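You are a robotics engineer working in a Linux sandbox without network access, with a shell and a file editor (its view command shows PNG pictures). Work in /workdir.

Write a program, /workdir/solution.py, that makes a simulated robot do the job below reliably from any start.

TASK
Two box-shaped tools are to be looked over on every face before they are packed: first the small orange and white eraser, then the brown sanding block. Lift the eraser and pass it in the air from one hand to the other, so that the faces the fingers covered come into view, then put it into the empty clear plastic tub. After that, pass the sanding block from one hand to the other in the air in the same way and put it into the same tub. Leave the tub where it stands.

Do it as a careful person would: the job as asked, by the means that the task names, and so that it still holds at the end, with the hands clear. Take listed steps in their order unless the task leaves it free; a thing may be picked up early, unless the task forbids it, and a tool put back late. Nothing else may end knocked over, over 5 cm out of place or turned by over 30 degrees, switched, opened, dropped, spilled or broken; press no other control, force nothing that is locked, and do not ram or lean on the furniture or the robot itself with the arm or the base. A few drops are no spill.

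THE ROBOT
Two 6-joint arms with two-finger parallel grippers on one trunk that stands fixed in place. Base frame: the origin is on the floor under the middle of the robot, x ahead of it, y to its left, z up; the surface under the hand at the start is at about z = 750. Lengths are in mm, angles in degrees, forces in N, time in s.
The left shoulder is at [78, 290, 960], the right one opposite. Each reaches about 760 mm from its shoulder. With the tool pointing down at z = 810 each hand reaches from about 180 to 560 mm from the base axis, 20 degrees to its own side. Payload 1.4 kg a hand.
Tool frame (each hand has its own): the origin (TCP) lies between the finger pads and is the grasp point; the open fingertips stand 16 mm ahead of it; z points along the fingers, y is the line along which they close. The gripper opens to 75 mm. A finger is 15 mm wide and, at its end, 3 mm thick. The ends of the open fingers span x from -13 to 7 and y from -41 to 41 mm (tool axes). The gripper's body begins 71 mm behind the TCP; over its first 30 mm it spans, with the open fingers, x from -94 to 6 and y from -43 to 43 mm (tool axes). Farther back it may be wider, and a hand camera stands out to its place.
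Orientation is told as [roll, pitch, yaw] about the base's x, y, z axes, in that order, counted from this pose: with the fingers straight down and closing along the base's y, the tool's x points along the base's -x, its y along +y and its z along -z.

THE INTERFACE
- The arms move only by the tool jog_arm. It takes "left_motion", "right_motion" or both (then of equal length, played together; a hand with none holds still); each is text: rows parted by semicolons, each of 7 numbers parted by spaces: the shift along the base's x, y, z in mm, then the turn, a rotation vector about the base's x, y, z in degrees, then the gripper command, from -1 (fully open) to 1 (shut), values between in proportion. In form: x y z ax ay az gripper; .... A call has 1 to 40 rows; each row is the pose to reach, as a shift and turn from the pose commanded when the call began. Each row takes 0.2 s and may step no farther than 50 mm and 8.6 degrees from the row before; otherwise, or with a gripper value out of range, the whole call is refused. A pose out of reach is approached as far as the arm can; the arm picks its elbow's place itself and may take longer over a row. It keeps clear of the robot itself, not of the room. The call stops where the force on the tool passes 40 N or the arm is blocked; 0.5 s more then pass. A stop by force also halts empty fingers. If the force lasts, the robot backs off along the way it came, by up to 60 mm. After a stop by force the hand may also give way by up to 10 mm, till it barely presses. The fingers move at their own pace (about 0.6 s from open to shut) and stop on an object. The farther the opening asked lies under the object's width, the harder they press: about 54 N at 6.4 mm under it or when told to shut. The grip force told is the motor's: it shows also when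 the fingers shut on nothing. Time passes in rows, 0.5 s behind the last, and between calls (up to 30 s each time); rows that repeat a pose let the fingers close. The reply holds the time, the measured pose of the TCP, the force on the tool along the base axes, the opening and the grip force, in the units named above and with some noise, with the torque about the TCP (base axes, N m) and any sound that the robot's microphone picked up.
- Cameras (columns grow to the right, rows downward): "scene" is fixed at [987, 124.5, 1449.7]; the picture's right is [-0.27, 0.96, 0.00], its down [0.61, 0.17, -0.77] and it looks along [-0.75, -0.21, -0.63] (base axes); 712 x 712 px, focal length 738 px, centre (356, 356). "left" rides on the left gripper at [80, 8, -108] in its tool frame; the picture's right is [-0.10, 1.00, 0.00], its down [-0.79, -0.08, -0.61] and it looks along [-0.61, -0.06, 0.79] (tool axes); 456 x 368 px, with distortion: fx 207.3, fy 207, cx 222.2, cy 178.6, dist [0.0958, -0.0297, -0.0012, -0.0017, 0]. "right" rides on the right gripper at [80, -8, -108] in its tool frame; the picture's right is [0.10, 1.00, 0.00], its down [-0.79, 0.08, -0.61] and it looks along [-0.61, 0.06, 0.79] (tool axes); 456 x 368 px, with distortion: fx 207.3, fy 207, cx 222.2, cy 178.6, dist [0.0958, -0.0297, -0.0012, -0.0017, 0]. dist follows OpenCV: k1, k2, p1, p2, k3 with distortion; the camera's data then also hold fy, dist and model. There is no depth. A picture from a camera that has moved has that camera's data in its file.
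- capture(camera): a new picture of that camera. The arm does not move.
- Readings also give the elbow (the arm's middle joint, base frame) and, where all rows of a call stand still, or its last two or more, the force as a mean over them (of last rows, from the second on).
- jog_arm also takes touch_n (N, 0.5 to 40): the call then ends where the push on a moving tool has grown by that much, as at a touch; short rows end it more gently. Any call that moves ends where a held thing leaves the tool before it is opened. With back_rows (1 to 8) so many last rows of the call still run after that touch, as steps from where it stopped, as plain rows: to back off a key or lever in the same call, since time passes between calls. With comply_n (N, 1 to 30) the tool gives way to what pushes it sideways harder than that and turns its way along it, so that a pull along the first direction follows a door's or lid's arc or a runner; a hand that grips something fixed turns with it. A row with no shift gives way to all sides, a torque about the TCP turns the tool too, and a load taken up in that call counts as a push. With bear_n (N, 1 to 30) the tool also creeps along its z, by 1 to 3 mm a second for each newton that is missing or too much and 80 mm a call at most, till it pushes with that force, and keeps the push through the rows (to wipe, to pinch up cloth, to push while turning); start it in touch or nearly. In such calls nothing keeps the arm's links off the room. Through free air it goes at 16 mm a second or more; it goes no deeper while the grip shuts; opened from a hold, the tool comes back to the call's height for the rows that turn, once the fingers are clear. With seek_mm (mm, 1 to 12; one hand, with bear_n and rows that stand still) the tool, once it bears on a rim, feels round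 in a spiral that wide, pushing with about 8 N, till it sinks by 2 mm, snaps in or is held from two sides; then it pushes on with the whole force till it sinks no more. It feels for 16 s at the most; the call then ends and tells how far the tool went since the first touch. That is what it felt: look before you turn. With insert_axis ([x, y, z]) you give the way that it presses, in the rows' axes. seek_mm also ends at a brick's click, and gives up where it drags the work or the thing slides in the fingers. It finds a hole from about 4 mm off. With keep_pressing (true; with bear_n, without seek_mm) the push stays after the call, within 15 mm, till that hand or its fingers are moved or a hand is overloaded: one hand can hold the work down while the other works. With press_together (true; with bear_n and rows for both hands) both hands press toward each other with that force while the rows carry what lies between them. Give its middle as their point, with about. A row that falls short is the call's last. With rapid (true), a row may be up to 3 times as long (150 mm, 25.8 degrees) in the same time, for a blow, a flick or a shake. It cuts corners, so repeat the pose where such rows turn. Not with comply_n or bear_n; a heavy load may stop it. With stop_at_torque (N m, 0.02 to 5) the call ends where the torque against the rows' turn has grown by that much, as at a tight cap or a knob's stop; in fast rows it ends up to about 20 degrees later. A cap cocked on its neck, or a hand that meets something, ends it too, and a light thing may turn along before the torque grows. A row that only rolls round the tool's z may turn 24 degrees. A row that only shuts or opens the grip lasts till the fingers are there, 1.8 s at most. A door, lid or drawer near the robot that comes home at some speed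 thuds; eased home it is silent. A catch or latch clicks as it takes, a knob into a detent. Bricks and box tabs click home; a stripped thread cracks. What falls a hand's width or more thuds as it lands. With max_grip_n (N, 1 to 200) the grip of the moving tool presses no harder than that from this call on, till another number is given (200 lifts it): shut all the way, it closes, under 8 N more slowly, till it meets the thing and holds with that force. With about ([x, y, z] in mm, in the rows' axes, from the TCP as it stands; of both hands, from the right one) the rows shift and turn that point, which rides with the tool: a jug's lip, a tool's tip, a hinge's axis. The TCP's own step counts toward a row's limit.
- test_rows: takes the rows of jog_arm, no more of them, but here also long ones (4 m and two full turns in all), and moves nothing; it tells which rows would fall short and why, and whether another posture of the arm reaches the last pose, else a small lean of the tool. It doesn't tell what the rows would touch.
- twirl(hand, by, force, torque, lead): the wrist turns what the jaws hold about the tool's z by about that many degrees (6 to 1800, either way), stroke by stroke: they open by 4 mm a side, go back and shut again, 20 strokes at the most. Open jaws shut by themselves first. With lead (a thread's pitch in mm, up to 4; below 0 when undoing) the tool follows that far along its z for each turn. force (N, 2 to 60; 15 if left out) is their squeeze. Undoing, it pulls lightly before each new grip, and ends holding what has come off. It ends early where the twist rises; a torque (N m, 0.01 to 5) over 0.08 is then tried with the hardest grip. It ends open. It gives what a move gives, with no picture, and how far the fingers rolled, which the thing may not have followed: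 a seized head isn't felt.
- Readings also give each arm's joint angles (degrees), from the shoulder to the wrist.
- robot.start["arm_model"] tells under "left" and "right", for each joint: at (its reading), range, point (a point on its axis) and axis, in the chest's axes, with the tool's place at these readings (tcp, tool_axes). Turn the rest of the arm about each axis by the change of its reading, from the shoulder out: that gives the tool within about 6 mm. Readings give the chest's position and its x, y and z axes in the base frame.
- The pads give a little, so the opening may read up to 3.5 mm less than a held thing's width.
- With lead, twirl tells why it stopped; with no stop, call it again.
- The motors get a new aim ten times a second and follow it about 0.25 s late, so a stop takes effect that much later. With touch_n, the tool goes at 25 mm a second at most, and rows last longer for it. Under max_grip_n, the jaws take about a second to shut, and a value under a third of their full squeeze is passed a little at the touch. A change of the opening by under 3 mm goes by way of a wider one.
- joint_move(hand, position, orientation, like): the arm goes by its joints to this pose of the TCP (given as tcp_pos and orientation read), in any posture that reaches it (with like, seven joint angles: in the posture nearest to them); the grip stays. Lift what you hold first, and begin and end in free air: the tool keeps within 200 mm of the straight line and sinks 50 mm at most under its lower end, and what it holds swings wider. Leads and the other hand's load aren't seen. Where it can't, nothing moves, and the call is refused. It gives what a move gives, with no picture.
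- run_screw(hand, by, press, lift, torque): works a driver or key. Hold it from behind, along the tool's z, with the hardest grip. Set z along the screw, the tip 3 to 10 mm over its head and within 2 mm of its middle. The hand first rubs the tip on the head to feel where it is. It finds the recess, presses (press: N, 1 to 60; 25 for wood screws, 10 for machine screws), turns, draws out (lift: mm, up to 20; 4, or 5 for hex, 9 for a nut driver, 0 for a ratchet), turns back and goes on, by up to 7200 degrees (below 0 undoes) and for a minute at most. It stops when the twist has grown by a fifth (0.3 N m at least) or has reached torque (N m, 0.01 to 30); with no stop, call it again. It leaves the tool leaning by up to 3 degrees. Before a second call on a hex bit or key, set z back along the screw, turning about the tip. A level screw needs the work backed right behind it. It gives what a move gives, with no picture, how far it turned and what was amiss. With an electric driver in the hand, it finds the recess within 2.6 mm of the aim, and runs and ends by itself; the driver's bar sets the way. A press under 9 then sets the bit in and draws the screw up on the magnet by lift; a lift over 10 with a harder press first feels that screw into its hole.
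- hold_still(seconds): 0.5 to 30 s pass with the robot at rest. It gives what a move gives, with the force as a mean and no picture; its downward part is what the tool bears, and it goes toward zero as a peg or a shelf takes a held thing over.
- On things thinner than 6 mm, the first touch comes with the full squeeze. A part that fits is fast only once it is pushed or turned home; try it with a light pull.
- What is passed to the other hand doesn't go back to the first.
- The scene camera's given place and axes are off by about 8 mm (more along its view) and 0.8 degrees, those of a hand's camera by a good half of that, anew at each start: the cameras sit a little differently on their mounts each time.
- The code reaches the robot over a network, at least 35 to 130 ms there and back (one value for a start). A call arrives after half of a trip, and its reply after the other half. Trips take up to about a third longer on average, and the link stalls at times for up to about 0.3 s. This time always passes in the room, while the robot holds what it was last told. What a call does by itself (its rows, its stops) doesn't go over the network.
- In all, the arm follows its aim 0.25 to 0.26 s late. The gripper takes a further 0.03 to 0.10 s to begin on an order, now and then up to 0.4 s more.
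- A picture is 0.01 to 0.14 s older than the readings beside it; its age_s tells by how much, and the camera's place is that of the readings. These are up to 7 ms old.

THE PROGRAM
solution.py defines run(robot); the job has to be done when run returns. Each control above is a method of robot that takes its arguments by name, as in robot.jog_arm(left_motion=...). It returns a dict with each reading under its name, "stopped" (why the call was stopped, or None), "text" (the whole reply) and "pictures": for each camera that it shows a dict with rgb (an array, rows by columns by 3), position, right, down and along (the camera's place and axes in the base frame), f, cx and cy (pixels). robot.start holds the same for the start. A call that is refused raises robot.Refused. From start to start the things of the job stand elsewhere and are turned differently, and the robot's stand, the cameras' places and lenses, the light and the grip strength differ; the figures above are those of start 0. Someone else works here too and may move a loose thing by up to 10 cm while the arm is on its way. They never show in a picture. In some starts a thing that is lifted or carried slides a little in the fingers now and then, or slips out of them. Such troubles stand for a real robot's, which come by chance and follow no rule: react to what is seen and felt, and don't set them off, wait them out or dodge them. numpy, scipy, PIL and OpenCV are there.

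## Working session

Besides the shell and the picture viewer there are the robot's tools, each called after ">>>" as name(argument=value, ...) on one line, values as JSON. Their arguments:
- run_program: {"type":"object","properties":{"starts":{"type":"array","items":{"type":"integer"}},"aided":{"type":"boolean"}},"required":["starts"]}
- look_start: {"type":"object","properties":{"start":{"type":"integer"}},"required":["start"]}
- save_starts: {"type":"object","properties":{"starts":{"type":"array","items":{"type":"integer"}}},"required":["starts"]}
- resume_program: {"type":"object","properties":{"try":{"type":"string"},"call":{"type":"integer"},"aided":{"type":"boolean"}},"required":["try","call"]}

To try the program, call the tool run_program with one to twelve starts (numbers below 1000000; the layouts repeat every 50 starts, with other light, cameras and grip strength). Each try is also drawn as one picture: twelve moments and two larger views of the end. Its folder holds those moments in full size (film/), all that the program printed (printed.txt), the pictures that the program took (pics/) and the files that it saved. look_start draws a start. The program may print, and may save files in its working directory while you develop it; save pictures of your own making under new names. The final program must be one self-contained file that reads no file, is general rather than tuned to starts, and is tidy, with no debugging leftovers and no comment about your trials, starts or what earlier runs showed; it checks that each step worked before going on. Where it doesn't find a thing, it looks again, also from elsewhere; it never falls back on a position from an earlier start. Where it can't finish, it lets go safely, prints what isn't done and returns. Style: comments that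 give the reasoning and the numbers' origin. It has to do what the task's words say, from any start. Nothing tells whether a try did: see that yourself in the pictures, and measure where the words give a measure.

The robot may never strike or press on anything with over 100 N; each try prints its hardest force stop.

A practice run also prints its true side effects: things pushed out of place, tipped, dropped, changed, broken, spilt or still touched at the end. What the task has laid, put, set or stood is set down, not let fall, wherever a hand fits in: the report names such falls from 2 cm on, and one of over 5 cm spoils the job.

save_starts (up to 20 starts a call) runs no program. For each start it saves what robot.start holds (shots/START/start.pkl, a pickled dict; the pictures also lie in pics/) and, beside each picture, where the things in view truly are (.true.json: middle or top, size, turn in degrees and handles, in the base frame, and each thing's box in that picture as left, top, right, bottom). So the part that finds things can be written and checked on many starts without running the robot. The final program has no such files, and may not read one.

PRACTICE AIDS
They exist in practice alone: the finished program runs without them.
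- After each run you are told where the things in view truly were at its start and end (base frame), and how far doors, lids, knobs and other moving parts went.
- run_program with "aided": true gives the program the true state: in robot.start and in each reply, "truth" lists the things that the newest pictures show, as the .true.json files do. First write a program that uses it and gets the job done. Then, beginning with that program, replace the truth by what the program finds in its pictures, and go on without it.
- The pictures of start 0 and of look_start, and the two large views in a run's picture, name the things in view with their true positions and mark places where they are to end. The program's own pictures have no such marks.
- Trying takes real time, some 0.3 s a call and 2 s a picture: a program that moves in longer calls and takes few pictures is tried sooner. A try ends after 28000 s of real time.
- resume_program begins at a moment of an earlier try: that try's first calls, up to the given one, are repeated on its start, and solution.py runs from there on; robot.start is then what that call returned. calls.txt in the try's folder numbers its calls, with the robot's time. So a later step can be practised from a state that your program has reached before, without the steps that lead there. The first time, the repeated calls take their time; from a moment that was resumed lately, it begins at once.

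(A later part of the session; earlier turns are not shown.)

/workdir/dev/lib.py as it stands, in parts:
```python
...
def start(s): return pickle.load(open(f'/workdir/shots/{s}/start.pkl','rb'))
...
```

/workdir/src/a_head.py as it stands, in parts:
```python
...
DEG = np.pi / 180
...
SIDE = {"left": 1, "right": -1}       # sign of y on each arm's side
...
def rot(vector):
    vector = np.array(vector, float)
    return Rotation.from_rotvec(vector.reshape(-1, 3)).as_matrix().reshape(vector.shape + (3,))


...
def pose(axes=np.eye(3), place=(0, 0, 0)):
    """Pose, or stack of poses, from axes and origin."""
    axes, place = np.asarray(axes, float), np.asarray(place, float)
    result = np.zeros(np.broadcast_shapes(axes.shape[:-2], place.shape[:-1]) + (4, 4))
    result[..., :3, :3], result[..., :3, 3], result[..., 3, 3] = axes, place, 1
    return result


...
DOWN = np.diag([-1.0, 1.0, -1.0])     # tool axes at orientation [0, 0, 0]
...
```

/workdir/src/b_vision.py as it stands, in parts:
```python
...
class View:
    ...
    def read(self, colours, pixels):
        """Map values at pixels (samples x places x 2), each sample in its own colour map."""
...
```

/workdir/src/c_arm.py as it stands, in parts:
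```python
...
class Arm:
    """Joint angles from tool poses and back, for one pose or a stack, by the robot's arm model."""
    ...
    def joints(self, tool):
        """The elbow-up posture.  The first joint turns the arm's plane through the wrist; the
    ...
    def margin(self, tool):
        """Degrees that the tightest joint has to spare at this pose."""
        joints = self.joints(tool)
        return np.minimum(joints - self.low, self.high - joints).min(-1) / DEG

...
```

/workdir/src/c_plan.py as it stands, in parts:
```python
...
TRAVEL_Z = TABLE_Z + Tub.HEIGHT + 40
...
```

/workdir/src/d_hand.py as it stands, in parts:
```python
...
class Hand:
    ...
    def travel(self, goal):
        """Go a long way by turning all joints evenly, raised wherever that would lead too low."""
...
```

```bash
cd /workdir && cat src/d_hand.py
```

```text
# ---------------------------------------------------------------- moving a hand

# How far each joint's command can change before friction lets the joint follow (either way
# from the middle), from the difference between commanded and read angles.
PLAY = np.array([0.2, 0.7, 0.35, 0.2, 0.3, 0.2]) * DEG
ROW_TURN, MOST_ROWS = 6.5 * DEG, 40   # under the interface's 8.6 degrees a row; its rows a call
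ROW_STRAIN = 0.06                     # a third of the change at which a stretched arm begins to stray
BRISK, GENTLE = 35.0, 8.0             # mm a row: in free air, and close to things


def line(a, b):
    """Closely spaced poses on the straight way from a to b."""
    shift, turn = difference(a, b)
    share = np.linspace(0, 1, 10 + int(np.linalg.norm(shift) + np.linalg.norm(turn) / DEG))[:, None]
    return pose(rot(share * turn) @ a[:3, :3], a[:3, 3] + share * shift)


def camera_pose(picture):
    axes = np.column_stack([picture["right"], picture["down"], picture["along"]])
    return pose(true_axes(axes), picture["position"])


class Hand:
    """One arm with its gripper and camera.  All its poses are as the robot reads them."""

    def __init__(self, robot, side, readings):
        self.robot, self.side, self.readings = robot, side, readings
        self.arm = Arm(robot.start, side)
        self.grip = -1.0
        self.slack = np.zeros(6)          # where each joint's command stands within its play
        self.box, self.held = None, None  # what it holds, and that box's pose in tool axes
        self.way_out = None               # while it is among things: the pose to go back to
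        picture = robot.start["pictures"][side]
        self.given_mount = inverse(self.tool) @ camera_pose(picture)
        self.mount_quality, self.mount = fit_mount(picture, self.given_mount, side, self.opening)
        note(side, 'mount', self.mount_quality) #dev

    @property
    def tool(self):
        axes = Rotation.from_euler("xyz", self.readings[self.side + "_orientation"], degrees=True)
        return pose(axes.as_matrix() @ DOWN, self.readings[self.side + "_tcp_pos"])

    @property
    def opening(self):
        return self.readings[self.side + "_opening"]

    def jog(self, rows):
        text = ";".join(" ".join("%.2f" % value for value in (*row, self.grip)) for row in rows)
        try:
            self.readings.update(self.robot.jog_arm(**{self.side + "_motion": text}))
        except self.robot.Refused as refusal:
            raise Trouble("a move of the %s hand was refused: %s" % (self.side, refusal))
        if self.readings["stopped"]:
            self.slack = np.zeros(6)
            raise Trouble("the %s hand was stopped: %s" % (self.side, self.readings["stopped"]))

    def set_opening(self, opening):
        grip = 1 - 2 * opening / FULL_OPENING
        if grip != self.grip:
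            self.grip = grip
            self.jog(np.zeros((2, 6)))

    def grips(self, box, held):
        """Whether the shut fingers stand on the box, sitting so; the pads give by up to 3.5 mm."""
        width = np.abs(held[1, :3]).round() @ box.size
        return self.grip == 1 and width - 5 < self.opening < width + 3

    def take(self, box, at):
        """Shut the fingers on a box that is seen at this pose."""
        held, opening = centred(inverse(self.tool) @ at), self.opening
        self.set_opening(0)
        note('closed', self.side, self.opening, held[:3, 3]) #dev
        if not self.grips(box, held):
            self.set_opening(opening)
            raise Trouble("the %s hand did not get the %s" % (self.side, box.name))
        self.box, self.held = box, held

    def holds(self):
        """Whether the box that the hand took is still in it."""
        if self.box and not self.grips(self.box, self.held):
            self.box = None
        return self.box is not None

    def let_go(self, opening):
        self.box = None
        self.set_opening(opening)

    def follow(self, path, pace):
        """Run along closely spaced poses, the first of which is where the hand is."""
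        shifts = np.linalg.norm(np.diff(path[:, :3, 3], axis=0), axis=1)
        turns = np.linalg.norm(rotvec(inverse(path[:-1]) @ path[1:]), axis=1)
        strains = np.abs(np.diff(self.arm.strain(self.arm.joints(path)), axis=0)).max(1)
        effort = np.append(0, np.cumsum(np.max([shifts / pace, turns / ROW_TURN, strains / ROW_STRAIN], 0)))
        marks = np.linspace(0, effort[-1], 2 + int(effort[-1]))[1:-1]
        poses = path[[0, *np.searchsorted(effort, marks), -1]]
        before = self.arm.joints(self.tool)
        for first in range(0, len(poses) - 1, MOST_ROWS):
            rows = [difference(poses[first], p) for p in poses[first + 1:first + 1 + MOST_ROWS]]
            self.jog([(*shift, *turn / DEG) for shift, turn in rows])
        # A joint that moved was dragged along, so its command leads by the whole play.
        asked = self.arm.joints(path[-1]) - self.arm.joints(path[0])
        moved = self.arm.joints(self.tool) - before
        self.slack = np.where(np.abs(moved) > 0.25 * PLAY, np.sign(moved) * PLAY,
                              np.clip(self.slack + asked - moved, -PLAY, PLAY))

    def go(self, goal, pace=GENTLE, within=2.0, tries=3):
        """Go straight to a pose, and correct till the reading is within so many mm and degrees."""
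        if self.arm.margin(goal) < -3:
            raise Trouble("the %s hand cannot reach where it should go" % self.side)
        wanted = self.arm.joints(goal)
        for _ in range(tries):
            if apart(self.tool, goal) < within:
                return
            # Each joint is told to go beyond by the play that it has to take up.
            error = wanted - self.arm.joints(self.tool)
            beyond = np.where(np.abs(error) > 0.05 * DEG, np.sign(error) * PLAY - self.slack, 0)
            self.follow(line(self.tool, self.arm.tool(wanted + beyond)), pace)

    def travel(self, goal):
        """Go a long way by turning all joints evenly, raised wherever that would lead too low."""
        if apart(self.tool, goal) < 15:
            return
        start, end = self.arm.joints(self.tool), self.arm.joints(goal)
        joints = np.linspace(start, end, 10 + int(4 * np.abs(end - start).max() / DEG))
        points, height = gripper_points(FULL_OPENING, 30), TRAVEL_Z
        if self.box:
            # A load that slides may swing down by half its length, so the way arches by that.
            points = np.vstack([points, carry(self.held, self.box.corners)])
            places = self.arm.tool(joints)[:, :2, 3]
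            from_ends = np.linalg.norm(places[:, None] - places[[0, -1]], axis=-1).min(1)
            height = height + np.minimum(from_ends / 2, self.box.size[0] / 2)
        for _ in range(2):
            lowest = carry(self.arm.tool(joints), points)[..., 2].min(1)
            joints = self.arm.raised(joints, np.maximum(height - lowest, 0))
        path = self.arm.tool(joints)
        self.follow(np.concatenate([line(self.tool, path[0]), path, line(path[-1], goal)]), BRISK)
        note(self.side, 'travel off', *difference(self.tool, goal), 'margin', self.arm.margin(path).min()) #dev

    def withdraw(self):
        """Go back out from among things."""
        if self.way_out is not None:
            self.follow(line(self.tool, self.way_out), 2 * GENTLE)
            self.way_out = None

    def park(self):
        """Out to the side, clear of the other arm and of the scene camera's view; a load stays over the table."""
        self.travel(pose(DOWN, (420 if self.box else 300, 460 * SIDE[self.side], 1000)))

    def look(self):
        """A new picture from the hand's camera, with the hand's own parts and its load masked."""
        picture = self.robot.capture(camera=self.side)["pictures"][self.side]
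        tool = camera_pose(picture) @ inverse(self.given_mount)
        view = View(picture, tool @ self.mount)
        view.pivot = tool[:3, 3]
        view.hidden = view.cover([carry(tool, piece) for piece in gripper_pieces(self.opening)], 3)
        view.picture = picture #dev
        if self.box:
            self.check_load(view, tool)
            view.hidden |= view.cover([carry(tool @ self.held, self.box.corners)], 4)
        return view

    def check_load(self, view, tool):
        """Make sure that the box is still held, and that it sits as it did."""
        box, before = self.box, self.held
        if not self.holds():
            raise Trouble("the %s hand has lost the %s" % (self.side, box.name))
        quality, self.held = refit_held(view, tool, box, before)
        show(view, 'load', box, tool @ self.held, quality, extra=(tool, before)) #dev
        note('load', self.side, quality, self.held[:3, 3], rotvec(self.held @ lengthwise(self.held)) / DEG, 'op', self.opening) #dev
        if apart(before, self.held) > 5:
            raise Slid("the %s has shifted in the %s hand" % (box.name, self.side))


class Watch:
    """A thing at rest as one hand's camera sees it, while that hand closes in on it.

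    The hand's errors of reading go into the pose that it sees, so they cancel when the hand is
    steered by that pose.  Goals are tool poses in the thing's own axes."""

    def __init__(self, hand, model, at, in_front=None):
        self.hand, self.model, self.at, self.in_front = hand, model, at, in_front
        self.first_axes = at[:3, :3]
        self.up = upper_side(at)[1] @ at[:3, :3] if in_front is None else None

    def look(self, least=SEEN):
        # One picture tells a box's turn only roughly; tied to the first look's, it cannot creep.
        prior = near(pose(self.first_axes, self.at[:3, 3]), 5, 2 * DEG)
        view = self.hand.look()
        quality, at = track(view, self.model, self.at, prior, 8, self.in_front)
        show(view, 'watch', self.model, at, quality, self.in_front, extra=(self.at, self.first_axes)) #dev
        note('watch', self.model.name, quality, difference(self.at, at)[0], difference(self.at, at)[1] / DEG) #dev
        if quality < least:
            raise Trouble("the %s is not where the %s hand last saw it" % (self.model.name, self.hand.side))
        if quality > SEEN:
            self.at = at

    def advance(self, goal, **options):
        """Move to a goal.  A standing thing that seems tilted shows by how much the hand's own tilt
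        is misread; the shift is turned back by that, so that the hand goes truly down and not askew."""
        shift, turn = difference(self.hand.tool, self.at @ goal)
        if self.up is not None:
            shift = rot(turn_onto(self.at[:3, :3] @ self.up, Z)) @ shift
        self.hand.go(nudged(self.hand.tool, shift, turn), **options)

    def steer(self, goal, looks, within=3.0, least=SEEN):
        """Move and look in turn till the hand is seen to be at the goal, within so many mm and degrees."""
        self.advance(goal)
        for _ in range(looks):
            self.look(least)
            note('  steer', difference(self.hand.tool, self.at @ goal)[0], difference(self.hand.tool, self.at @ goal)[1] / DEG) #dev
            if apart(self.hand.tool, self.at @ goal) < within:
                return
            self.advance(goal)

    def way_out(self, way):
        """The pose above the hand's present one, along a way that is given in the thing's axes."""
        level = rot(turn_onto(self.at[:3, :3] @ self.up, Z)) @ self.at[:3, :3]
        return nudged(self.hand.tool, HOVER * level @ way)
```

```bash
cd /workdir && cat src/e_job.py; cat dev/spy.py dev/t4.py dev/logs.py dev/vw.py dev/tr.py
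```

```text
# ---------------------------------------------------------------- the job

ATTEMPTS = 12                         # for each box; a slide, a slip or a moved thing costs one
# Where a hand looks down from if the scene camera misses something: y on its own side, and how
# far the tool is pitched forward.  Together these pictures cover what the arms can reach.
LOOKOUTS = ((330, 0), (330, 25 * DEG), (110, 25 * DEG), (110, 0))


def levelled(view, model, at, floor=TABLE_Z):
    """A fitted pose set level and moved along the line of sight till the thing is on the floor."""
    index, up = upper_side(at)
    height = floor + (0 if model is TUB else model.size[index] / 2)
    return pose(rot(turn_onto(up, Z)) @ at[:3, :3], view.on_level(view.pixels(at[:3, 3]), height))


def same_way_round(tub, before):
    """The tub looks the same after half a turn; this is the one of its two poses that is nearer before."""
    return tub if tub[:3, 0] @ before[:3, 0] > 0 else tub @ turned(Z, np.pi)


def bottom(box, at):
    return carry(at, box.corners)[:, 2].min()


class Job:
    def __init__(self, robot):
        self.robot, self.readings = robot, dict(robot.start)
        self.hands = {side: Hand(robot, side, self.readings) for side in SIDE}
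        self.things = {}                  # where the tub and the boxes that are still to be fetched lie
        self.stale = True                 # whether they have to be found anew
        self.owner = {}                   # the hand that last held each box
        self.passed = set()               # the boxes that have gone from hand to hand
        self.released = set()             # those that were let go in the tub
        self.packed = {}                  # those that were then seen there, with their poses in the tub's axes
        self.intent = None                # the placing in view of which the present box is passed

    def partner(self, hand):
        return self.hands[OTHER[hand.side]]

    # ------------------------------------------------------------ looking

    def views(self):
        """Pictures of the table: the scene camera's and, as long as more are wanted, the free hands'."""
        for hand in self.hands.values():
            hand.park()
        picture = self.robot.capture(camera="scene")["pictures"]["scene"]
        view = View(picture, camera_pose(picture))
        view.picture = picture #dev
        yield view
        for hand in self.hands.values():
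            if not hand.box:
                hand.set_opening(FULL_OPENING)
                for y, pitch in LOOKOUTS:
                    hand.travel(pose(rot(-pitch * Y) @ DOWN, (440, y * SIDE[hand.side], 960)))
                    yield hand.look()
                hand.park()

    def survey(self, wanted):
        """Find the wanted things anew, and on the way any other box that the hands must keep clear of."""
        held = [hand.box for hand in self.hands.values()]
        models = [model for model in (TUB, BLOCK, ERASER) if model not in held and model not in self.packed]
        best, things = dict.fromkeys(models, (SEEN + SURE) / 2), {}
        for view in self.views():
            for model in (model for model in models if best[model] < SURE):
                quality, at = find_tub(view) if model is TUB else find_box(view, model)
                show(view, 'survey', model, at, quality) #dev
                note('survey', model.name, quality, None if at is None else (levelled(view, model, at)[:3, 3], upper_side(at)[0])) #dev
                if quality > best[model]:
                    best[model], things[model] = quality, levelled(view, model, at)
                    if model is ERASER and BLOCK in things:
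                        # Seen against the block's top, it must have fallen onto the block.
                        on_top = levelled(view, model, at, 2 * things[BLOCK][2, 3] - TABLE_Z)
                        if room_among(on_top[None, :3, 3], {BLOCK: things[BLOCK]}, False) < on_top[2, 3] - bottom(model, on_top) + 1:
                            things[model] = on_top
            if all(best[model] >= SURE for model in wanted):
                break
        for model in wanted:
            if model not in things:
                raise Trouble("the %s was not found" % model.name)
        things[TUB] = same_way_round(things[TUB], self.things.get(TUB, things[TUB]))
        self.things, self.stale = things, False

    def in_tub_things(self, tub):
        return {TUB: tub, **{box: tub @ at for box, at in self.packed.items()}}

    # ------------------------------------------------------------ the steps

    def choose_grasp(self, box, others):
        """The hand that gets at a box best; a box that has slipped goes back to the same hand if it can."""
        plans = [(hand, Grasp(hand.arm, box, self.things[box], others)) for hand in self.hands.values()]
        note('grasps', [(h.side, round(g.cost, 1), round(g.spare), round(g.room)) for h, g in plans]) #dev
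        plans = [(hand, grasp) for hand, grasp in plans if grasp.possible]
        return min(plans, key=lambda plan: (plan[0] is not self.owner.get(box), plan[1].cost), default=None)

    def others(self, box):
        """What a hand must keep clear of at a box: all but the box itself and what it lies on."""
        level = bottom(box, self.things[box])
        things = {**self.things, **self.in_tub_things(self.things[TUB])}
        return {model: at for model, at in things.items()
                if model is TUB or (model is not box and at[2, 3] > level)}

    def pick(self, box, hand, grasp):
        """Take a lying box and lift it."""
        at, others = self.things[box], grasp.others
        self.partner(hand).park()
        hand.set_opening(grasp.opening)
        hand.travel(at @ pose(place=HOVER * grasp.way) @ grasp.tool)

        view = hand.look()
        quality, seen = refind_box(view, box, at, bottom(box, at))
        show(view, 'hover', box, seen, quality, extra=at) #dev
        note('hover', quality, difference(at, seen)[0], difference(at, seen)[1] / DEG) #dev
        if quality < SEEN:
            raise Trouble("the %s is not where it was seen" % box.name)
        # The things near by seem to be off as the box does; the tub is looked at itself if it shows.
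        others = {model: seen @ squaring(seen, at[:3, :3]) @ inverse(at) @ p for model, p in others.items()}
        if grasp.room < 3 * ROOM:
            quality, tub = track(view, TUB, others[TUB], near(others[TUB], 8, 4 * DEG), 15)
            show(view, 'neartub', TUB, tub, quality) #dev
            note('neartub', quality, difference(others[TUB], tub)[0]) #dev
            if quality > SURE:
                others[TUB] = tub
        grasp = Grasp(hand.arm, box, seen, others, hand.tool)
        note('grasp', hand.side, grasp.cost, grasp.spare, grasp.room) #dev
        if not grasp.possible:
            raise Trouble("the %s hand cannot get at the %s" % (hand.side, box.name))
        above, entry = (pose(place=rise * grasp.way) @ grasp.tool for rise in (HOVER, grasp.depth + 10))
        hand.set_opening(grasp.opening)
        hand.travel(seen @ above)

        watch = Watch(hand, box, seen)
        hand.way_out = hand.tool
        if grasp.room < 2 * ROOM:
            watch.steer(pose(place=80 * grasp.way) @ grasp.tool, 2)
        watch.steer(entry, 3)
        watch.steer(grasp.tool, 2)
        hand.take(box, watch.at)
        if hand is not self.owner.get(box):
            self.passed.discard(box)
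        self.owner[box] = hand
        hand.way_out = watch.way_out(grasp.way)
        hand.withdraw()

    def pass_over(self, box, giver):
        """Hold a box out in the air and have the other hand take it."""
        taker = self.partner(giver)
        giver.look()
        passing = Passing(giver, taker, box, self.intent.pitch)
        note('passing', passing.cost, passing.spare, passing.room, passing.choice, 'pitch', self.intent.pitch / DEG, inverse(passing.grip)[:3, 3]) #dev
        if not passing.possible:
            self.put_aside(giver)
            raise Trouble("the %s could not be passed as it was held" % box.name)
        taker.park()
        giver.travel(passing.tool)
        giver.look()
        taker.set_opening(passing.opening)
        taker.travel(giver.tool @ giver.held @ passing.grip @ shifted(z=-passing.STAND_OFF))

        # Both hands' errors of reading add up, so the first look has to search widely.
        guess, view = giver.tool @ giver.held, taker.look()
        in_front = [carry(inverse(giver.held), piece) for piece in gripper_pieces(giver.opening)]
        quality, seen = track(view, box, guess, near(guess, 12, 6 * DEG), 25, in_front)
        show(view, 'pass', box, seen, quality, in_front, extra=guess) #dev
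        note('pass', quality, difference(guess, seen)[0], difference(guess, seen)[1] / DEG) #dev
        if quality < SEEN:
            raise Trouble("the %s hand does not see the %s" % (taker.side, box.name))
        watch = Watch(taker, box, seen, in_front)
        taker.way_out = taker.tool
        watch.steer(passing.grip @ shifted(z=-min(passing.size[2], 38) - 10), 3)
        # Between four fingers little of the box shows, so a poor last look is not held against it.
        watch.steer(passing.grip, 1, least=SEEN / 2)
        self.robot.capture(camera="scene") #dev
        taker.take(box, watch.at)
        taker.way_out = None
        giver.way_out = giver.tool @ shifted(z=-passing.RETREAT)
        self.owner[box] = taker
        self.passed.add(box)
        giver.let_go(passing.release)
        giver.withdraw()

    def plan_placing(self, hand, tub, now=None):
        """A place on the tub's floor or, where what lies there leaves none, on top of that."""
        reserved = self.intent.reserved if hand.box is ERASER else None
        placing = Placing(hand.arm, hand.box, tub, self.in_tub_things(tub), hand.held, now, reserved)
        if placing.room < ROOM / 2 and self.packed:
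            top = max(carry(at, box.corners)[:, 2].max() for box, at in self.packed.items())
            on_top = Placing(hand.arm, hand.box, tub, {TUB: tub}, hand.held, now, floor=top)
            placing = min(placing, on_top, key=lambda plan: plan.cost)
        note('placing', placing.cost, placing.spare, placing.room, placing.choice[:2], placing.choice[2:6] / DEG, placing.choice[6], 'floor', placing.floor) #dev
        if not placing.possible:
            box = hand.box
            self.put_aside(hand)
            raise Trouble("the %s did not fit into the tub as it was held" % box.name)
        return placing

    def set_down(self, box, hand):
        """Stand a box in the tub, let go, and see that it stays there."""
        self.partner(hand).park()
        hand.look()
        tub = self.things[TUB]
        placing = self.plan_placing(hand, tub)

        def over(rise):
            return pose(place=rise * placing.way) @ placing.thing @ inverse(hand.held)

        hand.travel(tub @ over(HOVER))
        view = hand.look()
        quality, seen = best_of([find_tub(view), track(view, TUB, tub, resting(view, tub, TABLE_Z), 30)])
        show(view, 'tub', TUB, seen, quality, extra=tub) #dev
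        note('tub', quality, difference(tub, seen)[0], difference(tub, same_way_round(seen, tub))[1] / DEG) #dev
        if quality < SURE:
            raise Trouble("the tub is not where it was seen")
        seen = same_way_round(seen, tub)
        placing = self.plan_placing(hand, seen, hand.tool)
        hand.travel(seen @ over(HOVER))

        watch = Watch(hand, TUB, seen)
        hand.way_out = hand.tool
        watch.steer(over(TUB.HEIGHT - placing.floor + 20), 3, within=4)
        watch.steer(over(25), 1)
        # The arm is so soft that aiming 3 mm into the floor only makes sure of a light touch.
        watch.advance(over(-3), tries=1)
        hand.way_out = watch.way_out(placing.way)
        hand.let_go(placing.opening)
        self.released.add(box)
        hand.withdraw()

        view = hand.look()
        quality, tub = track(view, TUB, watch.at, near(watch.at, 8, 3 * DEG), 15)
        guess = tub @ placing.thing
        found, at = refind_box(view, box, guess, bottom(box, guess))
        show(view, 'after', box, at, found, extra=guess) #dev
        note('after', quality, found, (inverse(tub) @ at)[:3, 3], placing.thing[:3, 3], upper_side(at)[0]) #dev
        if min(quality, found) < SEEN or not in_tub(tub, at):
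            raise Trouble("the %s is not seen where it was set down" % box.name)
        self.packed[box] = inverse(tub) @ at

    def put_aside(self, hand):
        """Set what a hand holds on a free spot of the table, in the middle of that arm's reach."""
        site = shifted(480, 230 * SIDE[hand.side], TABLE_Z)
        things = {model: at for model, at in self.things.items() if model is not hand.box}
        placing = Placing(hand.arm, hand.box, site, things, hand.held, floor=0, along=(-30, 30), across=(-140, 140))
        note('aside', placing.cost, placing.spare, placing.room, placing.choice[:2], placing.choice[2:6] / DEG) #dev
        above, down = (site @ pose(place=rise * placing.way) @ placing.thing @ inverse(hand.held) for rise in (HOVER, -5))
        self.partner(hand).park()
        hand.travel(above)
        hand.way_out = hand.tool
        hand.go(down, tries=2)
        hand.let_go(placing.opening)
        hand.withdraw()

    # ------------------------------------------------------------ trying till it is done

    def attempt(self, box):
        """Go on with a box from wherever it now is."""
        holding = any(hand.holds() for hand in self.hands.values())
        if self.stale or not holding:
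            self.survey([TUB] if holding else [TUB, box])
        tub = self.things[TUB]
        if not holding:
            plan = self.choose_grasp(box, self.others(box))
            # One that slipped into the tub is taken up and set down properly, if a hand fits in.
            if box in self.passed and in_tub(tub, self.things[box]) and (
                    box in self.released or not plan or plan[0] is not self.owner[box]):
                self.packed[box] = inverse(tub) @ self.things[box]
                return
            if not plan:
                raise Trouble("no hand can get at the %s" % box.name)
            arms = (self.partner(plan[0]).arm, plan[0].arm)
            self.intent = (shared_placing(arms, tub) if box is ERASER
                           else Placing(arms[0], box, tub, self.in_tub_things(tub)))
            self.pick(box, *plan)
        if box not in self.passed:
            self.pass_over(box, self.owner[box])
        self.set_down(box, self.owner[box])

    def back_off(self):
        """After a trouble: let things come to rest and bring the hands out into free air."""
        self.readings.update(self.robot.hold_still(seconds=1))
        for hand in self.hands.values():
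            if not hand.holds() and hand.grip == 1:
                hand.let_go(min(hand.opening + 20, FULL_OPENING))
            hand.withdraw()

    def deliver(self, box):
        """Whether the box could be passed and packed."""
        for tried in range(ATTEMPTS):
            try:
                if tried:
                    self.back_off()
                self.attempt(box)
                return True
            except Trouble as trouble:
                print("%s%s." % (str(trouble)[0].upper(), str(trouble)[1:]))
                note('TROUBLE', trouble) #dev
                self.stale |= not isinstance(trouble, Slid)
        return False

    def finish(self):
        """Put down whatever is still held and take both hands away."""
        for _ in range(3):
            try:
                self.back_off()
                for hand in self.hands.values():
                    if hand.holds():
                        self.put_aside(hand)
                for hand in self.hands.values():
                    hand.park()
                return
            except Trouble as trouble:
                print("While clearing away, %s." % trouble)


def run(robot):
    job = Job(robot)
    for box in (ERASER, BLOCK):
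        if not job.deliver(box):
            break
    job.finish()
    for box in (ERASER, BLOCK):
        if box in job.packed:
            print("Done: the %s was passed from hand to hand and is in the tub." % box.name)
        else:
            print("Not done: the %s is not %s the tub." % (box.name, "in" if box in job.passed else "passed and not in"))


# ---- development only
import pickle as _pickle, traceback as _tb, time as _time
LOG = []
class _Spy:
    def __init__(s, robot): s._r = robot; s.start = robot.start; s.Refused = robot.Refused; LOG.append(('start', {}, robot.start))
    def __getattr__(s, name):
        def call(**k):
            r = getattr(s._r, name)(**k); LOG.append((name, k, r)); return r
        return call
NOTES = []
def note(*a):
    with np.printoptions(precision=1, suppress=True, linewidth=200):
        NOTES.append('[%d] ' % (len(LOG) - 1) + ' '.join('%.2f' % x if isinstance(x, (float, np.floating)) else str(x) for x in a))
def keep(tag, **k): LOG.append((tag, k, {}))
_run = run
def run(robot):
    try: _run(_Spy(robot))
    except Exception: print(_tb.format_exc())
    finally:
        _pickle.dump(LOG, open('log.pkl', 'wb')); open('notes.txt', 'w').write('\n'.join(NOTES) + '\n')
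SHOWN = []
def show(view, tag, model, at, quality, in_front=None, extra=None):
    im = cv2.resize((255 * (view.picture['rgb'][..., ::-1] / 255.) ** 0.7).astype(np.uint8), None, fx=2, fy=2, interpolation=cv2.INTER_CUBIC)
    if at is not None:
        t = Traced(view, model, at, in_front)
        if len(t.points):
            for p, k, st in zip(t.pixels, t.kind, t.edges(view, 1.5)[1]):
                cv2.circle(im, tuple(np.rint(p * 2 + .5).astype(int)), 1, (255, 255, 0) if k == CREASE else (0, 255, 0) if st > .5 else (0, 0, 255), -1)
    cv2.putText(im, '%d %s %s %.2f' % (len(LOG) - 1, tag, model.name, quality), (8, 28), 0, 0.9, (0, 255, 255), 2)
    cv2.imwrite('v%03d_%03d_%s.jpg' % (len(SHOWN), len(LOG) - 1, tag), im); SHOWN.append(1)
    keep_fit.append((len(LOG) - 1, tag, model.name, at, quality, in_front, view.camera, view.pivot, np.packbits(view.hidden), extra))
keep_fit = []
_run2 = run
def run(robot):
    try: _run2(robot)
    finally: _pickle.dump(keep_fit, open('fits.pkl', 'wb'))
exec(open('/workdir/dev/logs.py').read())
st=start(0)
for s in SIDE:
    a=Arm(st,s)
    for y,p in LOOKOUTS: 
        T=pose(rot(-p*Y)@DOWN,(440,y*SIDE[s],960)); print(s,y,p,a.margin(T),a.joints(T)/DEG,T[:3,2])
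    for x in (300,420): T=pose(DOWN,(x,460*SIDE[s],1000)); print(a.margin(T),a.joints(T)/DEG)
    q=a.joints(pose(DOWN,(500,100*SIDE[s],820)))[None]; print(a.tool(a.raised(q,np.array([50.])))[0])
log,fits=load('010_start2')
for f in fits:
    if f[1]=='load' and f[0] in (13,17):
        v=view_of(log,f); r=log[f[0]-1][2]
        tool=toolpose(r,'right'); p=[g for g in fits if g[1]=='pick'][1]
        held=centred(inverse(toolpose(log[11][2],'right'))@p[3])
        t=time.time(); q,h=refit_held(v,tool,ERASER,held); print(q,h[:3,3],rotvec(h@lengthwise(h))/DEG,time.time()-t)
exec(open('/workdir/dev/lib.py').read().replace("exec(compile(open(f).read(),f,'exec'))","exec(compile(''.join(l if not l.rstrip().endswith('#dev') else '\\n' for l in open(f)),f,'exec'))"))
def load(run):
    d=glob.glob('/workdir/runs/%s'%run)[0]
    return pickle.load(open(d+'/log.pkl','rb')), pickle.load(open(d+'/fits.pkl','rb'))
def view_of(log,fit):
    n,tag,name,at,q,front,cam,pivot,hidden=fit[:9]
    pic=list(log[n][2]['pictures'].values())[0] if 'camera' not in log[n][1] else log[n][2]['pictures'][log[n][1]['camera']]
    v=View(pic,cam); v.pivot=pivot; v.hidden=np.unpackbits(hidden)[:v.hidden.size].reshape(v.hidden.shape); v.picture=pic
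    return v
MODELS={m.name:m for m in (TUB,ERASER,BLOCK)}
import sys,glob,cv2,numpy as np,re
# vw.py run from to [cols] [scale]: montage of the annotated views between these call numbers
d=glob.glob('/workdir/runs/%s*'%sys.argv[1])[0]; a,b=int(sys.argv[2]),int(sys.argv[3]); cols=int(sys.argv[4]) if len(sys.argv)>4 else 4; sc=float(sys.argv[5]) if len(sys.argv)>5 else .5
tags=sys.argv[6].split(',') if len(sys.argv)>6 else None
fs=[f for f in sorted(glob.glob(d+'/v*.jpg')) if a<=int(f.split('_')[-2])<=b and (not tags or f.split('_')[-1][:-4] in tags)]
ims=[cv2.resize(cv2.imread(f),(int(912*sc),int(736*sc)),interpolation=cv2.INTER_AREA) for f in fs]
while len(ims)%cols: ims.append(ims[0]*0)
cv2.imwrite('/workdir/dev/a.jpg',np.vstack([np.hstack(ims[i:i+cols]) for i in range(0,len(ims),cols)]))
exec(open('/workdir/dev/logs.py').read())
# tr.py run name from to: the true pose of a thing at each call
log,fits=load(sys.argv[1]); name=sys.argv[2]
for n,(c,a,r) in enumerate(log):
    if not int(sys.argv[3])<=n<=int(sys.argv[4]): continue
    t=[t for t in r.get('truth',[]) if name in t['name']]
    txt=[l for l in r.get('text','').split('\n') if not l.startswith(('left','right','chest','t:'))]
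    print(n,c,list(a)[0] if c!='capture' and a else a,r.get('t'),[(x['centre'],x['yaw'],x['tilt'],x['foot_top_z']) for x in t],*[(r.get(s+'_tcp_pos'),r.get(s+'_opening'),r.get(s+'_gripper_force')) for s in SIDE if s+'_motion' in a],r.get('stopped') or '',*txt)
```

```bash
cd /workdir && cat dev/lib.py && cat > dev/t5.py <<'E'
exec(open('/workdir/dev/logs.py').read())
st=start(0)
a=Arm(st,'left')
print(a.low/DEG,a.high/DEG)
for x,y,z in [(420,460,1000),(420,460,960),(420,440,940),(400,460,960),(300,460,1000),(300,460,980),(440,110,960),(440,330,960),(420,110,940),(420,330,940)]:
    print((x,y,z),[(p,round(float(a.margin(pose(rot(-p*DEG*Y)@DOWN,(x,y,z)))),1)) for p in (0,10,15,20,30,40)], np.round(a.joints(pose(DOWN,(x,y,z)))/DEG))
E
python3 dev/t5.py
```

```text
import sys,pickle,json,glob,time,numpy as np,cv2
np.set_printoptions(precision=1,suppress=True,linewidth=200)
for f in sorted(glob.glob('/workdir/src/[a-y]_*.py')): exec(compile(open(f).read(),f,'exec'))
def campose(p): return pose(Rotation.from_matrix(np.c_[p['right'],p['down'],p['along']]).as_matrix(),p['position'])
def start(s): return pickle.load(open(f'/workdir/shots/{s}/start.pkl','rb'))
def truth(s): return {x['name']:x for x in json.load(open(f'/workdir/shots/{s}/pics/000_scene.true.json'))['things']}
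def yaw(p): return np.degrees(np.arctan2(p[1,0],p[0,0]))
def draw(pic,view,items,sc=2,crop=None):
    im=cv2.resize((255*(pic['rgb'][...,::-1]/255.)**0.75).astype(np.uint8),None,fx=sc,fy=sc,interpolation=cv2.INTER_CUBIC)
    for model,at,fr in items:
        if at is None: continue
        t=Traced(view,model,at,fr)
        if not len(t.points): continue
        o,s,_=t.edges(view,1.5)
        for p,k,st in zip(t.pixels,t.kind,s): cv2.circle(im,tuple(np.rint((p+.5)*sc-.5).astype(int)),1,(255,255,0) if k==CREASE else (0,255,0) if st>.5 else (0,0,255),-1)
    return im
def tile(ims,cols,out='/workdir/dev/a.jpg'):
    ims=list(ims)
    while len(ims)%cols: ims.append(ims[0]*0)
    cv2.imwrite(out,np.vstack([np.hstack(ims[i:i+cols]) for i in range(0,len(ims),cols)]))
def ori(o): return Rotation.from_euler('xyz',o,degrees=True).as_matrix()@DOWN
def toolpose(st,h): return pose(ori(st[h+'_orientation']),st[h+'_tcp_pos'])
def given(st,h): return inverse(toolpose(st,h))@campose(st['pictures'][h])
def scatter(x,y,title,w=330,h=330):
    im=np.full((h,w,3),255,np.uint8); x=np.array(x,float);y=np.array(y,float)
    x0,x1,y0,y1=x.min(),x.max(),y.min(),y.max(); f=lambda a,b:(int(30+(a-x0)/(x1-x0+1e-9)*(w-45)),int(h-25-(b-y0)/(y1-y0+1e-9)*(h-55)))
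    cv2.line(im,f(0,y0),f(0,y1),(200,200,200)); cv2.line(im,f(x0,0),f(x1,0),(200,200,200))
    for a,b in zip(x,y): cv2.circle(im,f(a,b),3,(180,0,0),-1)
    for t,p in ((title,(60,14)),('%.2f'%y1,(0,30)),('%.2f'%y0,(0,h-25)),('%.1f'%x0,(25,h-5)),('%.1f'%x1,(w-40,h-5))): cv2.putText(im,t,p,0,0.45,(0,0,0))
    return cv2.rectangle(im,(0,0),(w-1,h-1),(0,0,0))
[-148.   -88.    35.7  -88.     2.  -118. ] [173. 118. 175.  88. 178. 118.]
(420, 460, 1000) [(0, -7.8), (10, 8.6), (15, 15.8), (20, 22.7), (30, 36.2), (40, 49.9)] [-22.  42.  42.  96.  90. -22.]
(420, 460, 960) [(0, 4.0), (10, 18.4), (15, 25.2), (20, 31.9), (30, 45.3), (40, 59.0)] [-22.  39.  57.  84.  90. -22.]
(420, 440, 940) [(0, 10.2), (10, 24.0), (15, 30.7), (20, 37.4), (30, 50.8), (40, 58.0)] [-19.  36.  66.  78.  90. -19.]
(400, 460, 960) [(0, 7.3), (10, 20.4), (15, 26.7), (20, 32.9), (30, 45.5), (40, 58.5)] [-23.  33.  66.  81.  90. -23.]
(300, 460, 1000) [(0, 6.7), (10, 15.4), (15, 19.7), (20, 24.0), (30, 32.5), (40, 41.3)] [-29.  12.  87.  81.  90. -29.]
(300, 460, 980) [(0, 11.3), (10, 20.0), (15, 24.2), (20, 28.5), (30, 37.1), (40, 45.9)] [-29.  12.  92.  77.  90. -29.]
(440, 110, 960) [(0, -4.7), (10, 13.6), (15, 21.2), (20, 28.5), (30, 42.8), (40, 57.1)] [24. 50. 37. 93. 90. 24.]
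(440, 330, 960) [(0, 5.8), (10, 20.7), (15, 27.8), (20, 34.9), (30, 49.0), (40, 58.2)] [-4. 36. 62. 82. 90. -4.]
(420, 110, 940) [(0, 6.5), (10, 21.0), (15, 27.8), (20, 34.5), (30, 47.9), (40, 61.6)] [25. 42. 57. 81. 90. 25.]
(420, 330, 940) [(0, 13.5), (10, 27.0), (15, 33.7), (20, 40.3), (30, 53.9), (40, 50.4)] [-4. 30. 75. 75. 90. -4.]
```

```bash
cd /workdir && sed -n 168,275p src/b_vision.py; python3 - <<'E'
exec(open('/workdir/dev/logs.py').read())
st=start(0)
a=Arm(st,'left')
for x,y,z in [(340,330,900),(470,330,900),(470,110,900),(340,110,900),(450,110,900),(330,110,920)]:
    print((x,y,z),a.margin(pose(DOWN,(x,y,z))), np.round(a.joints(pose(DOWN,(x,y,z)))/DEG))
E
```

```text
        across = ((view.pixels(carry(at, self.points + outline.inward[keep])) - self.pixels)
                  * normal).sum(1)
        self.normal = normal * np.where(across > 0, -1, 1)[:, None]      # points outward
        self.face_width = np.abs(across)
        self.scale = view.lens[0, 0] / view.depth(world[keep])           # pixels per mm

    def contrast(self, view, shifts):
        """How well the outline, moved by each of these pixel shifts, parts thing from ground."""
        use = self.kind != CREASE
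        if use.sum() < 6:
            return np.zeros(len(shifts))
        line = (self.kind[use] == LINE)[:, None]
        reach = np.where(line, LINE_WIDTH * self.scale[use, None], 2.5) * self.normal[use]
        middle = self.pixels[use, None] + shifts
        inner, centre, outer = (view.read(self.colour[use], middle + k * reach[:, None])
                                for k in (-1, 0, 1))
        high = np.where(line, centre, inner)
        low = np.where(line, (inner + outer) / 2, outer)
        # Capped, so that many fair edges count for more than a few strong ones.
        cap = np.where(line, 0.08, np.where(self.colour[use, None] == DARK, 0.04, 0.4))
        return (np.clip((high - low) / (high + low + 10), -cap / 2, cap) / cap).mean(0)

    def edges(self, view, radius):
        """For each point: the offset of the best edge along its normal, and that edge's strength.

        Strength is about 1 for a plain edge and 0 where there is none."""
        line = self.kind == LINE
        pitch = np.where(line, np.maximum(0.5, LINE_WIDTH * self.scale / 8), 0.5)
        count = int(2 * radius) + 12
        offsets = np.arange(-count, count + 1) * pitch[:, None]
        track = self.pixels[:, None] + offsets[..., None] * self.normal[:, None]
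        profile = np.mean([view.read(self.colour, track + k * self.along[:, None])
                           for k in (-1.5, 0, 1.5)], 0)
        level = gaussian_filter1d(profile, 4, axis=1)
        fall = -gaussian_filter1d(profile, 1.5, axis=1, order=1)
        ridge = -gaussian_filter1d(profile, 3.5, axis=1, order=2)
        response = np.where(line[:, None], ridge, np.where((self.kind == CREASE)[:, None], abs(fall), fall))
        plain = np.where(line[:, None], 0.002 * level,
                         np.where((self.colour == DARK)[:, None], 1.5, 0.06 * level + 0.4))
        peak = np.zeros(response.shape, bool)
        peak[:, 1:-1] = (response[:, 1:-1] > response[:, :-2]) & (response[:, 1:-1] >= response[:, 2:])
        steps = np.abs(np.arange(-count, count + 1)) / (2 * radius)
        # An edge nearer to the far side of a narrow face belongs to that side.
        peak &= (steps <= 1) & (line[:, None] | (offsets > -self.face_width[:, None] / 2))
        best = np.argmax(np.where(peak, response * np.exp(-steps ** 2), -1), 1).clip(1, 2 * count - 1)
        rows = np.arange(len(best))
        a, b, c = (response[rows, best + k] for k in (-1, 0, 1))
        fine = np.clip(0.5 * (a - c) / np.minimum(a - 2 * b + c, -1e-6), -0.5, 0.5)
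        strength = np.where(peak[rows, best], np.clip(b / plain[rows, best], 0, 1), 0)
        return offsets[rows, best] + fine * pitch, strength, pitch


def slide(view, model, guesses, reach, sideways=None, in_front=None):
    """The guesses, each moved across the picture by up to reach pixels to where it suits best."""
    spans = (np.arange(-span, span + 1, 2.0) for span in (sideways or reach, reach))
    shifts = np.array(list(itertools.product(*spans)))
    found = []
    for guess in guesses:
        score = Traced(view, model, guess, in_front).contrast(view, shifts)
        middle = guess[:3, 3]
        ray = view.ray(view.pixels(middle) + shifts[np.argmax(score)])
        found.append((score.max(), pose(guess[:3, :3], view.camera[:3, 3] + ray * view.depth(middle))))
    return sorted(found, key=lambda item: -item[0])


def refine(view, model, at, prior, in_front, radii):
    """Pull a pose onto the picture's edges.  prior(pose) gives its doubts in standard deviations.

    Returns the pose and the share of the outline that then lies on an edge."""
    probes = np.diag([0.05] * 3 + [1e-3] * 3)
    for radius in radii:
        traced = Traced(view, model, at, in_front)
        if len(traced.points) < 12:
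            return at, 0.0
        offset, strength, pitch = traced.edges(view, radius)
        target = traced.pixels + offset[:, None] * traced.normal

        def misses(p):
            apart = ((view.pixels(carry(p, traced.points)) - target) * traced.normal).sum(1)
            return np.concatenate([apart / (2 * pitch), prior(p)])

        for _ in range(3):
            miss = misses(at)
            slope = np.column_stack([(misses(nudged(at, d[:3], d[3:])) - miss) / d.max() for d in probes])
            weight = np.ones(len(miss))
            weight[:len(offset)] = strength ** 2 / (1 + (miss[:len(offset)] / (0.35 * radius)) ** 2)
            step = -np.linalg.solve(slope.T @ (weight[:, None] * slope) + np.diag([1e-3] * 3 + [1.0] * 3),
                                    slope.T @ (weight * miss))
            at = nudged(at, step[:3], step[3:])
    traced = Traced(view, model, at, in_front)
    use = (traced.kind != CREASE) & ((traced.face_width > 3) | (traced.kind == LINE))
    if use.sum() < 10:
        return at, 0.0
    quality = traced.edges(view, 1.5)[1][use].mean()
    return at, quality * min(1.0, traced.share_shown / 0.3)


def near(guess, shift, turn, axes=np.eye(3)):
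    """Prior: the pose is the guess, give or take this shift along and turn about these axes."""
    def prior(p):
        moved, rotated = difference(guess, p)
        return np.concatenate([moved @ axes / shift, rotated @ axes / turn])
    return prior


def resting(view, guess, height):
    """Prior: the thing lies level, with the same side up as the guess and its origin at this height."""
    index, up = upper_side(guess)
(340, 330, 900) 29.179610598546272 [ -5.  14. 107.  59.  90.  -5.]
(470, 330, 900) 14.007793488763237 [-4. 44. 62. 74. 90. -4.]
(470, 110, 900) 1.413350581142679 [23. 58. 37. 85. 90. 23.]
(340, 110, 900) 25.357574515748418 [30. 25. 93. 63. 90. 30.]
(450, 110, 900) 9.431197559658823 [24. 50. 52. 79. 90. 24.]
(330, 110, 920) 21.891867160252033 [31. 22. 92. 66. 90. 31.]
```

```bash
cd /workdir && python3 - <<'E'
import re
p='src/e_job.py'; s=open(p).read()
s=s.replace('''# Where a hand looks down from if the scene camera misses something: y on its own side, and how
# far the tool is pitched forward.  Together these pictures cover what the arms can reach.
LOOKOUTS = ((330, 0), (330, 25 * DEG), (110, 25 * DEG), (110, 0))''','''# Where a hand looks down from if the scene camera misses something: x, and y on its own side.
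# Together these pictures cover what the arms can reach.
LOOKOUTS = ((340, 330), (440, 330), (440, 110), (340, 110))''')
s=s.replace('''                for y, pitch in LOOKOUTS:
                    hand.travel(pose(rot(-pitch * Y) @ DOWN, (440, y * SIDE[hand.side], 960)))''','''                for x, y in LOOKOUTS:
                    hand.travel(pose(DOWN, (x, y * SIDE[hand.side], TRAVEL_Z + 40)))''')
open(p,'w').write(s)
p='src/d_hand.py'; s=open(p).read()
s=s.replace('''        self.travel(pose(DOWN, (420 if self.box else 300, 460 * SIDE[self.side], 1000)))''','''        x, pitch = (420, 20 * DEG) if self.box else (300, 0)
        self.travel(pose(rot(-pitch * Y) @ DOWN, (x, 460 * SIDE[self.side], 980)))''')
open(p,'w').write(s)
E
./build.sh dev/spy.py; ls runs/010_start3 | head -80; python3 dev/vw.py 010_start3 0 60 5 0.42
```

```text
calls.txt
film
film.png
fits.pkl
log.pkl
notes.txt
pics
printed.txt
solution.py
v000_003_survey.jpg
v001_003_survey.jpg
v002_003_survey.jpg
v003_006_hover.jpg
v004_009_pick.jpg
v005_013_pick.jpg
v006_015_pick.jpg
v007_018_pick.jpg
v008_021_load.jpg
v009_025_load.jpg
v010_026_pass.jpg
v011_028_pass.jpg
v012_031_pass.jpg
v013_033_pass.jpg
v014_039_load.jpg
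v015_041_load.jpg
v016_041_tub.jpg
v017_043_load.jpg
v018_043_tub.jpg
v019_046_load.jpg
v020_046_tub.jpg
v021_050_load.jpg
v022_050_tub.jpg
v023_053_after.jpg
v024_054_survey.jpg
v025_054_survey.jpg
v026_057_hover.jpg
v027_060_pick.jpg
v028_062_pick.jpg
v029_065_load.jpg
v030_069_load.jpg
v031_070_pass.jpg
v032_073_pass.jpg
v033_076_pass.jpg
v034_079_pass.jpg
v035_081_pass.jpg
v036_088_load.jpg
v037_090_load.jpg
v038_090_tub.jpg
v039_094_load.jpg
v040_094_tub.jpg
v041_098_load.jpg
v042_098_tub.jpg
v043_102_load.jpg
v044_102_tub.jpg
v045_105_load.jpg
v046_105_tub.jpg
v047_108_after.jpg
```

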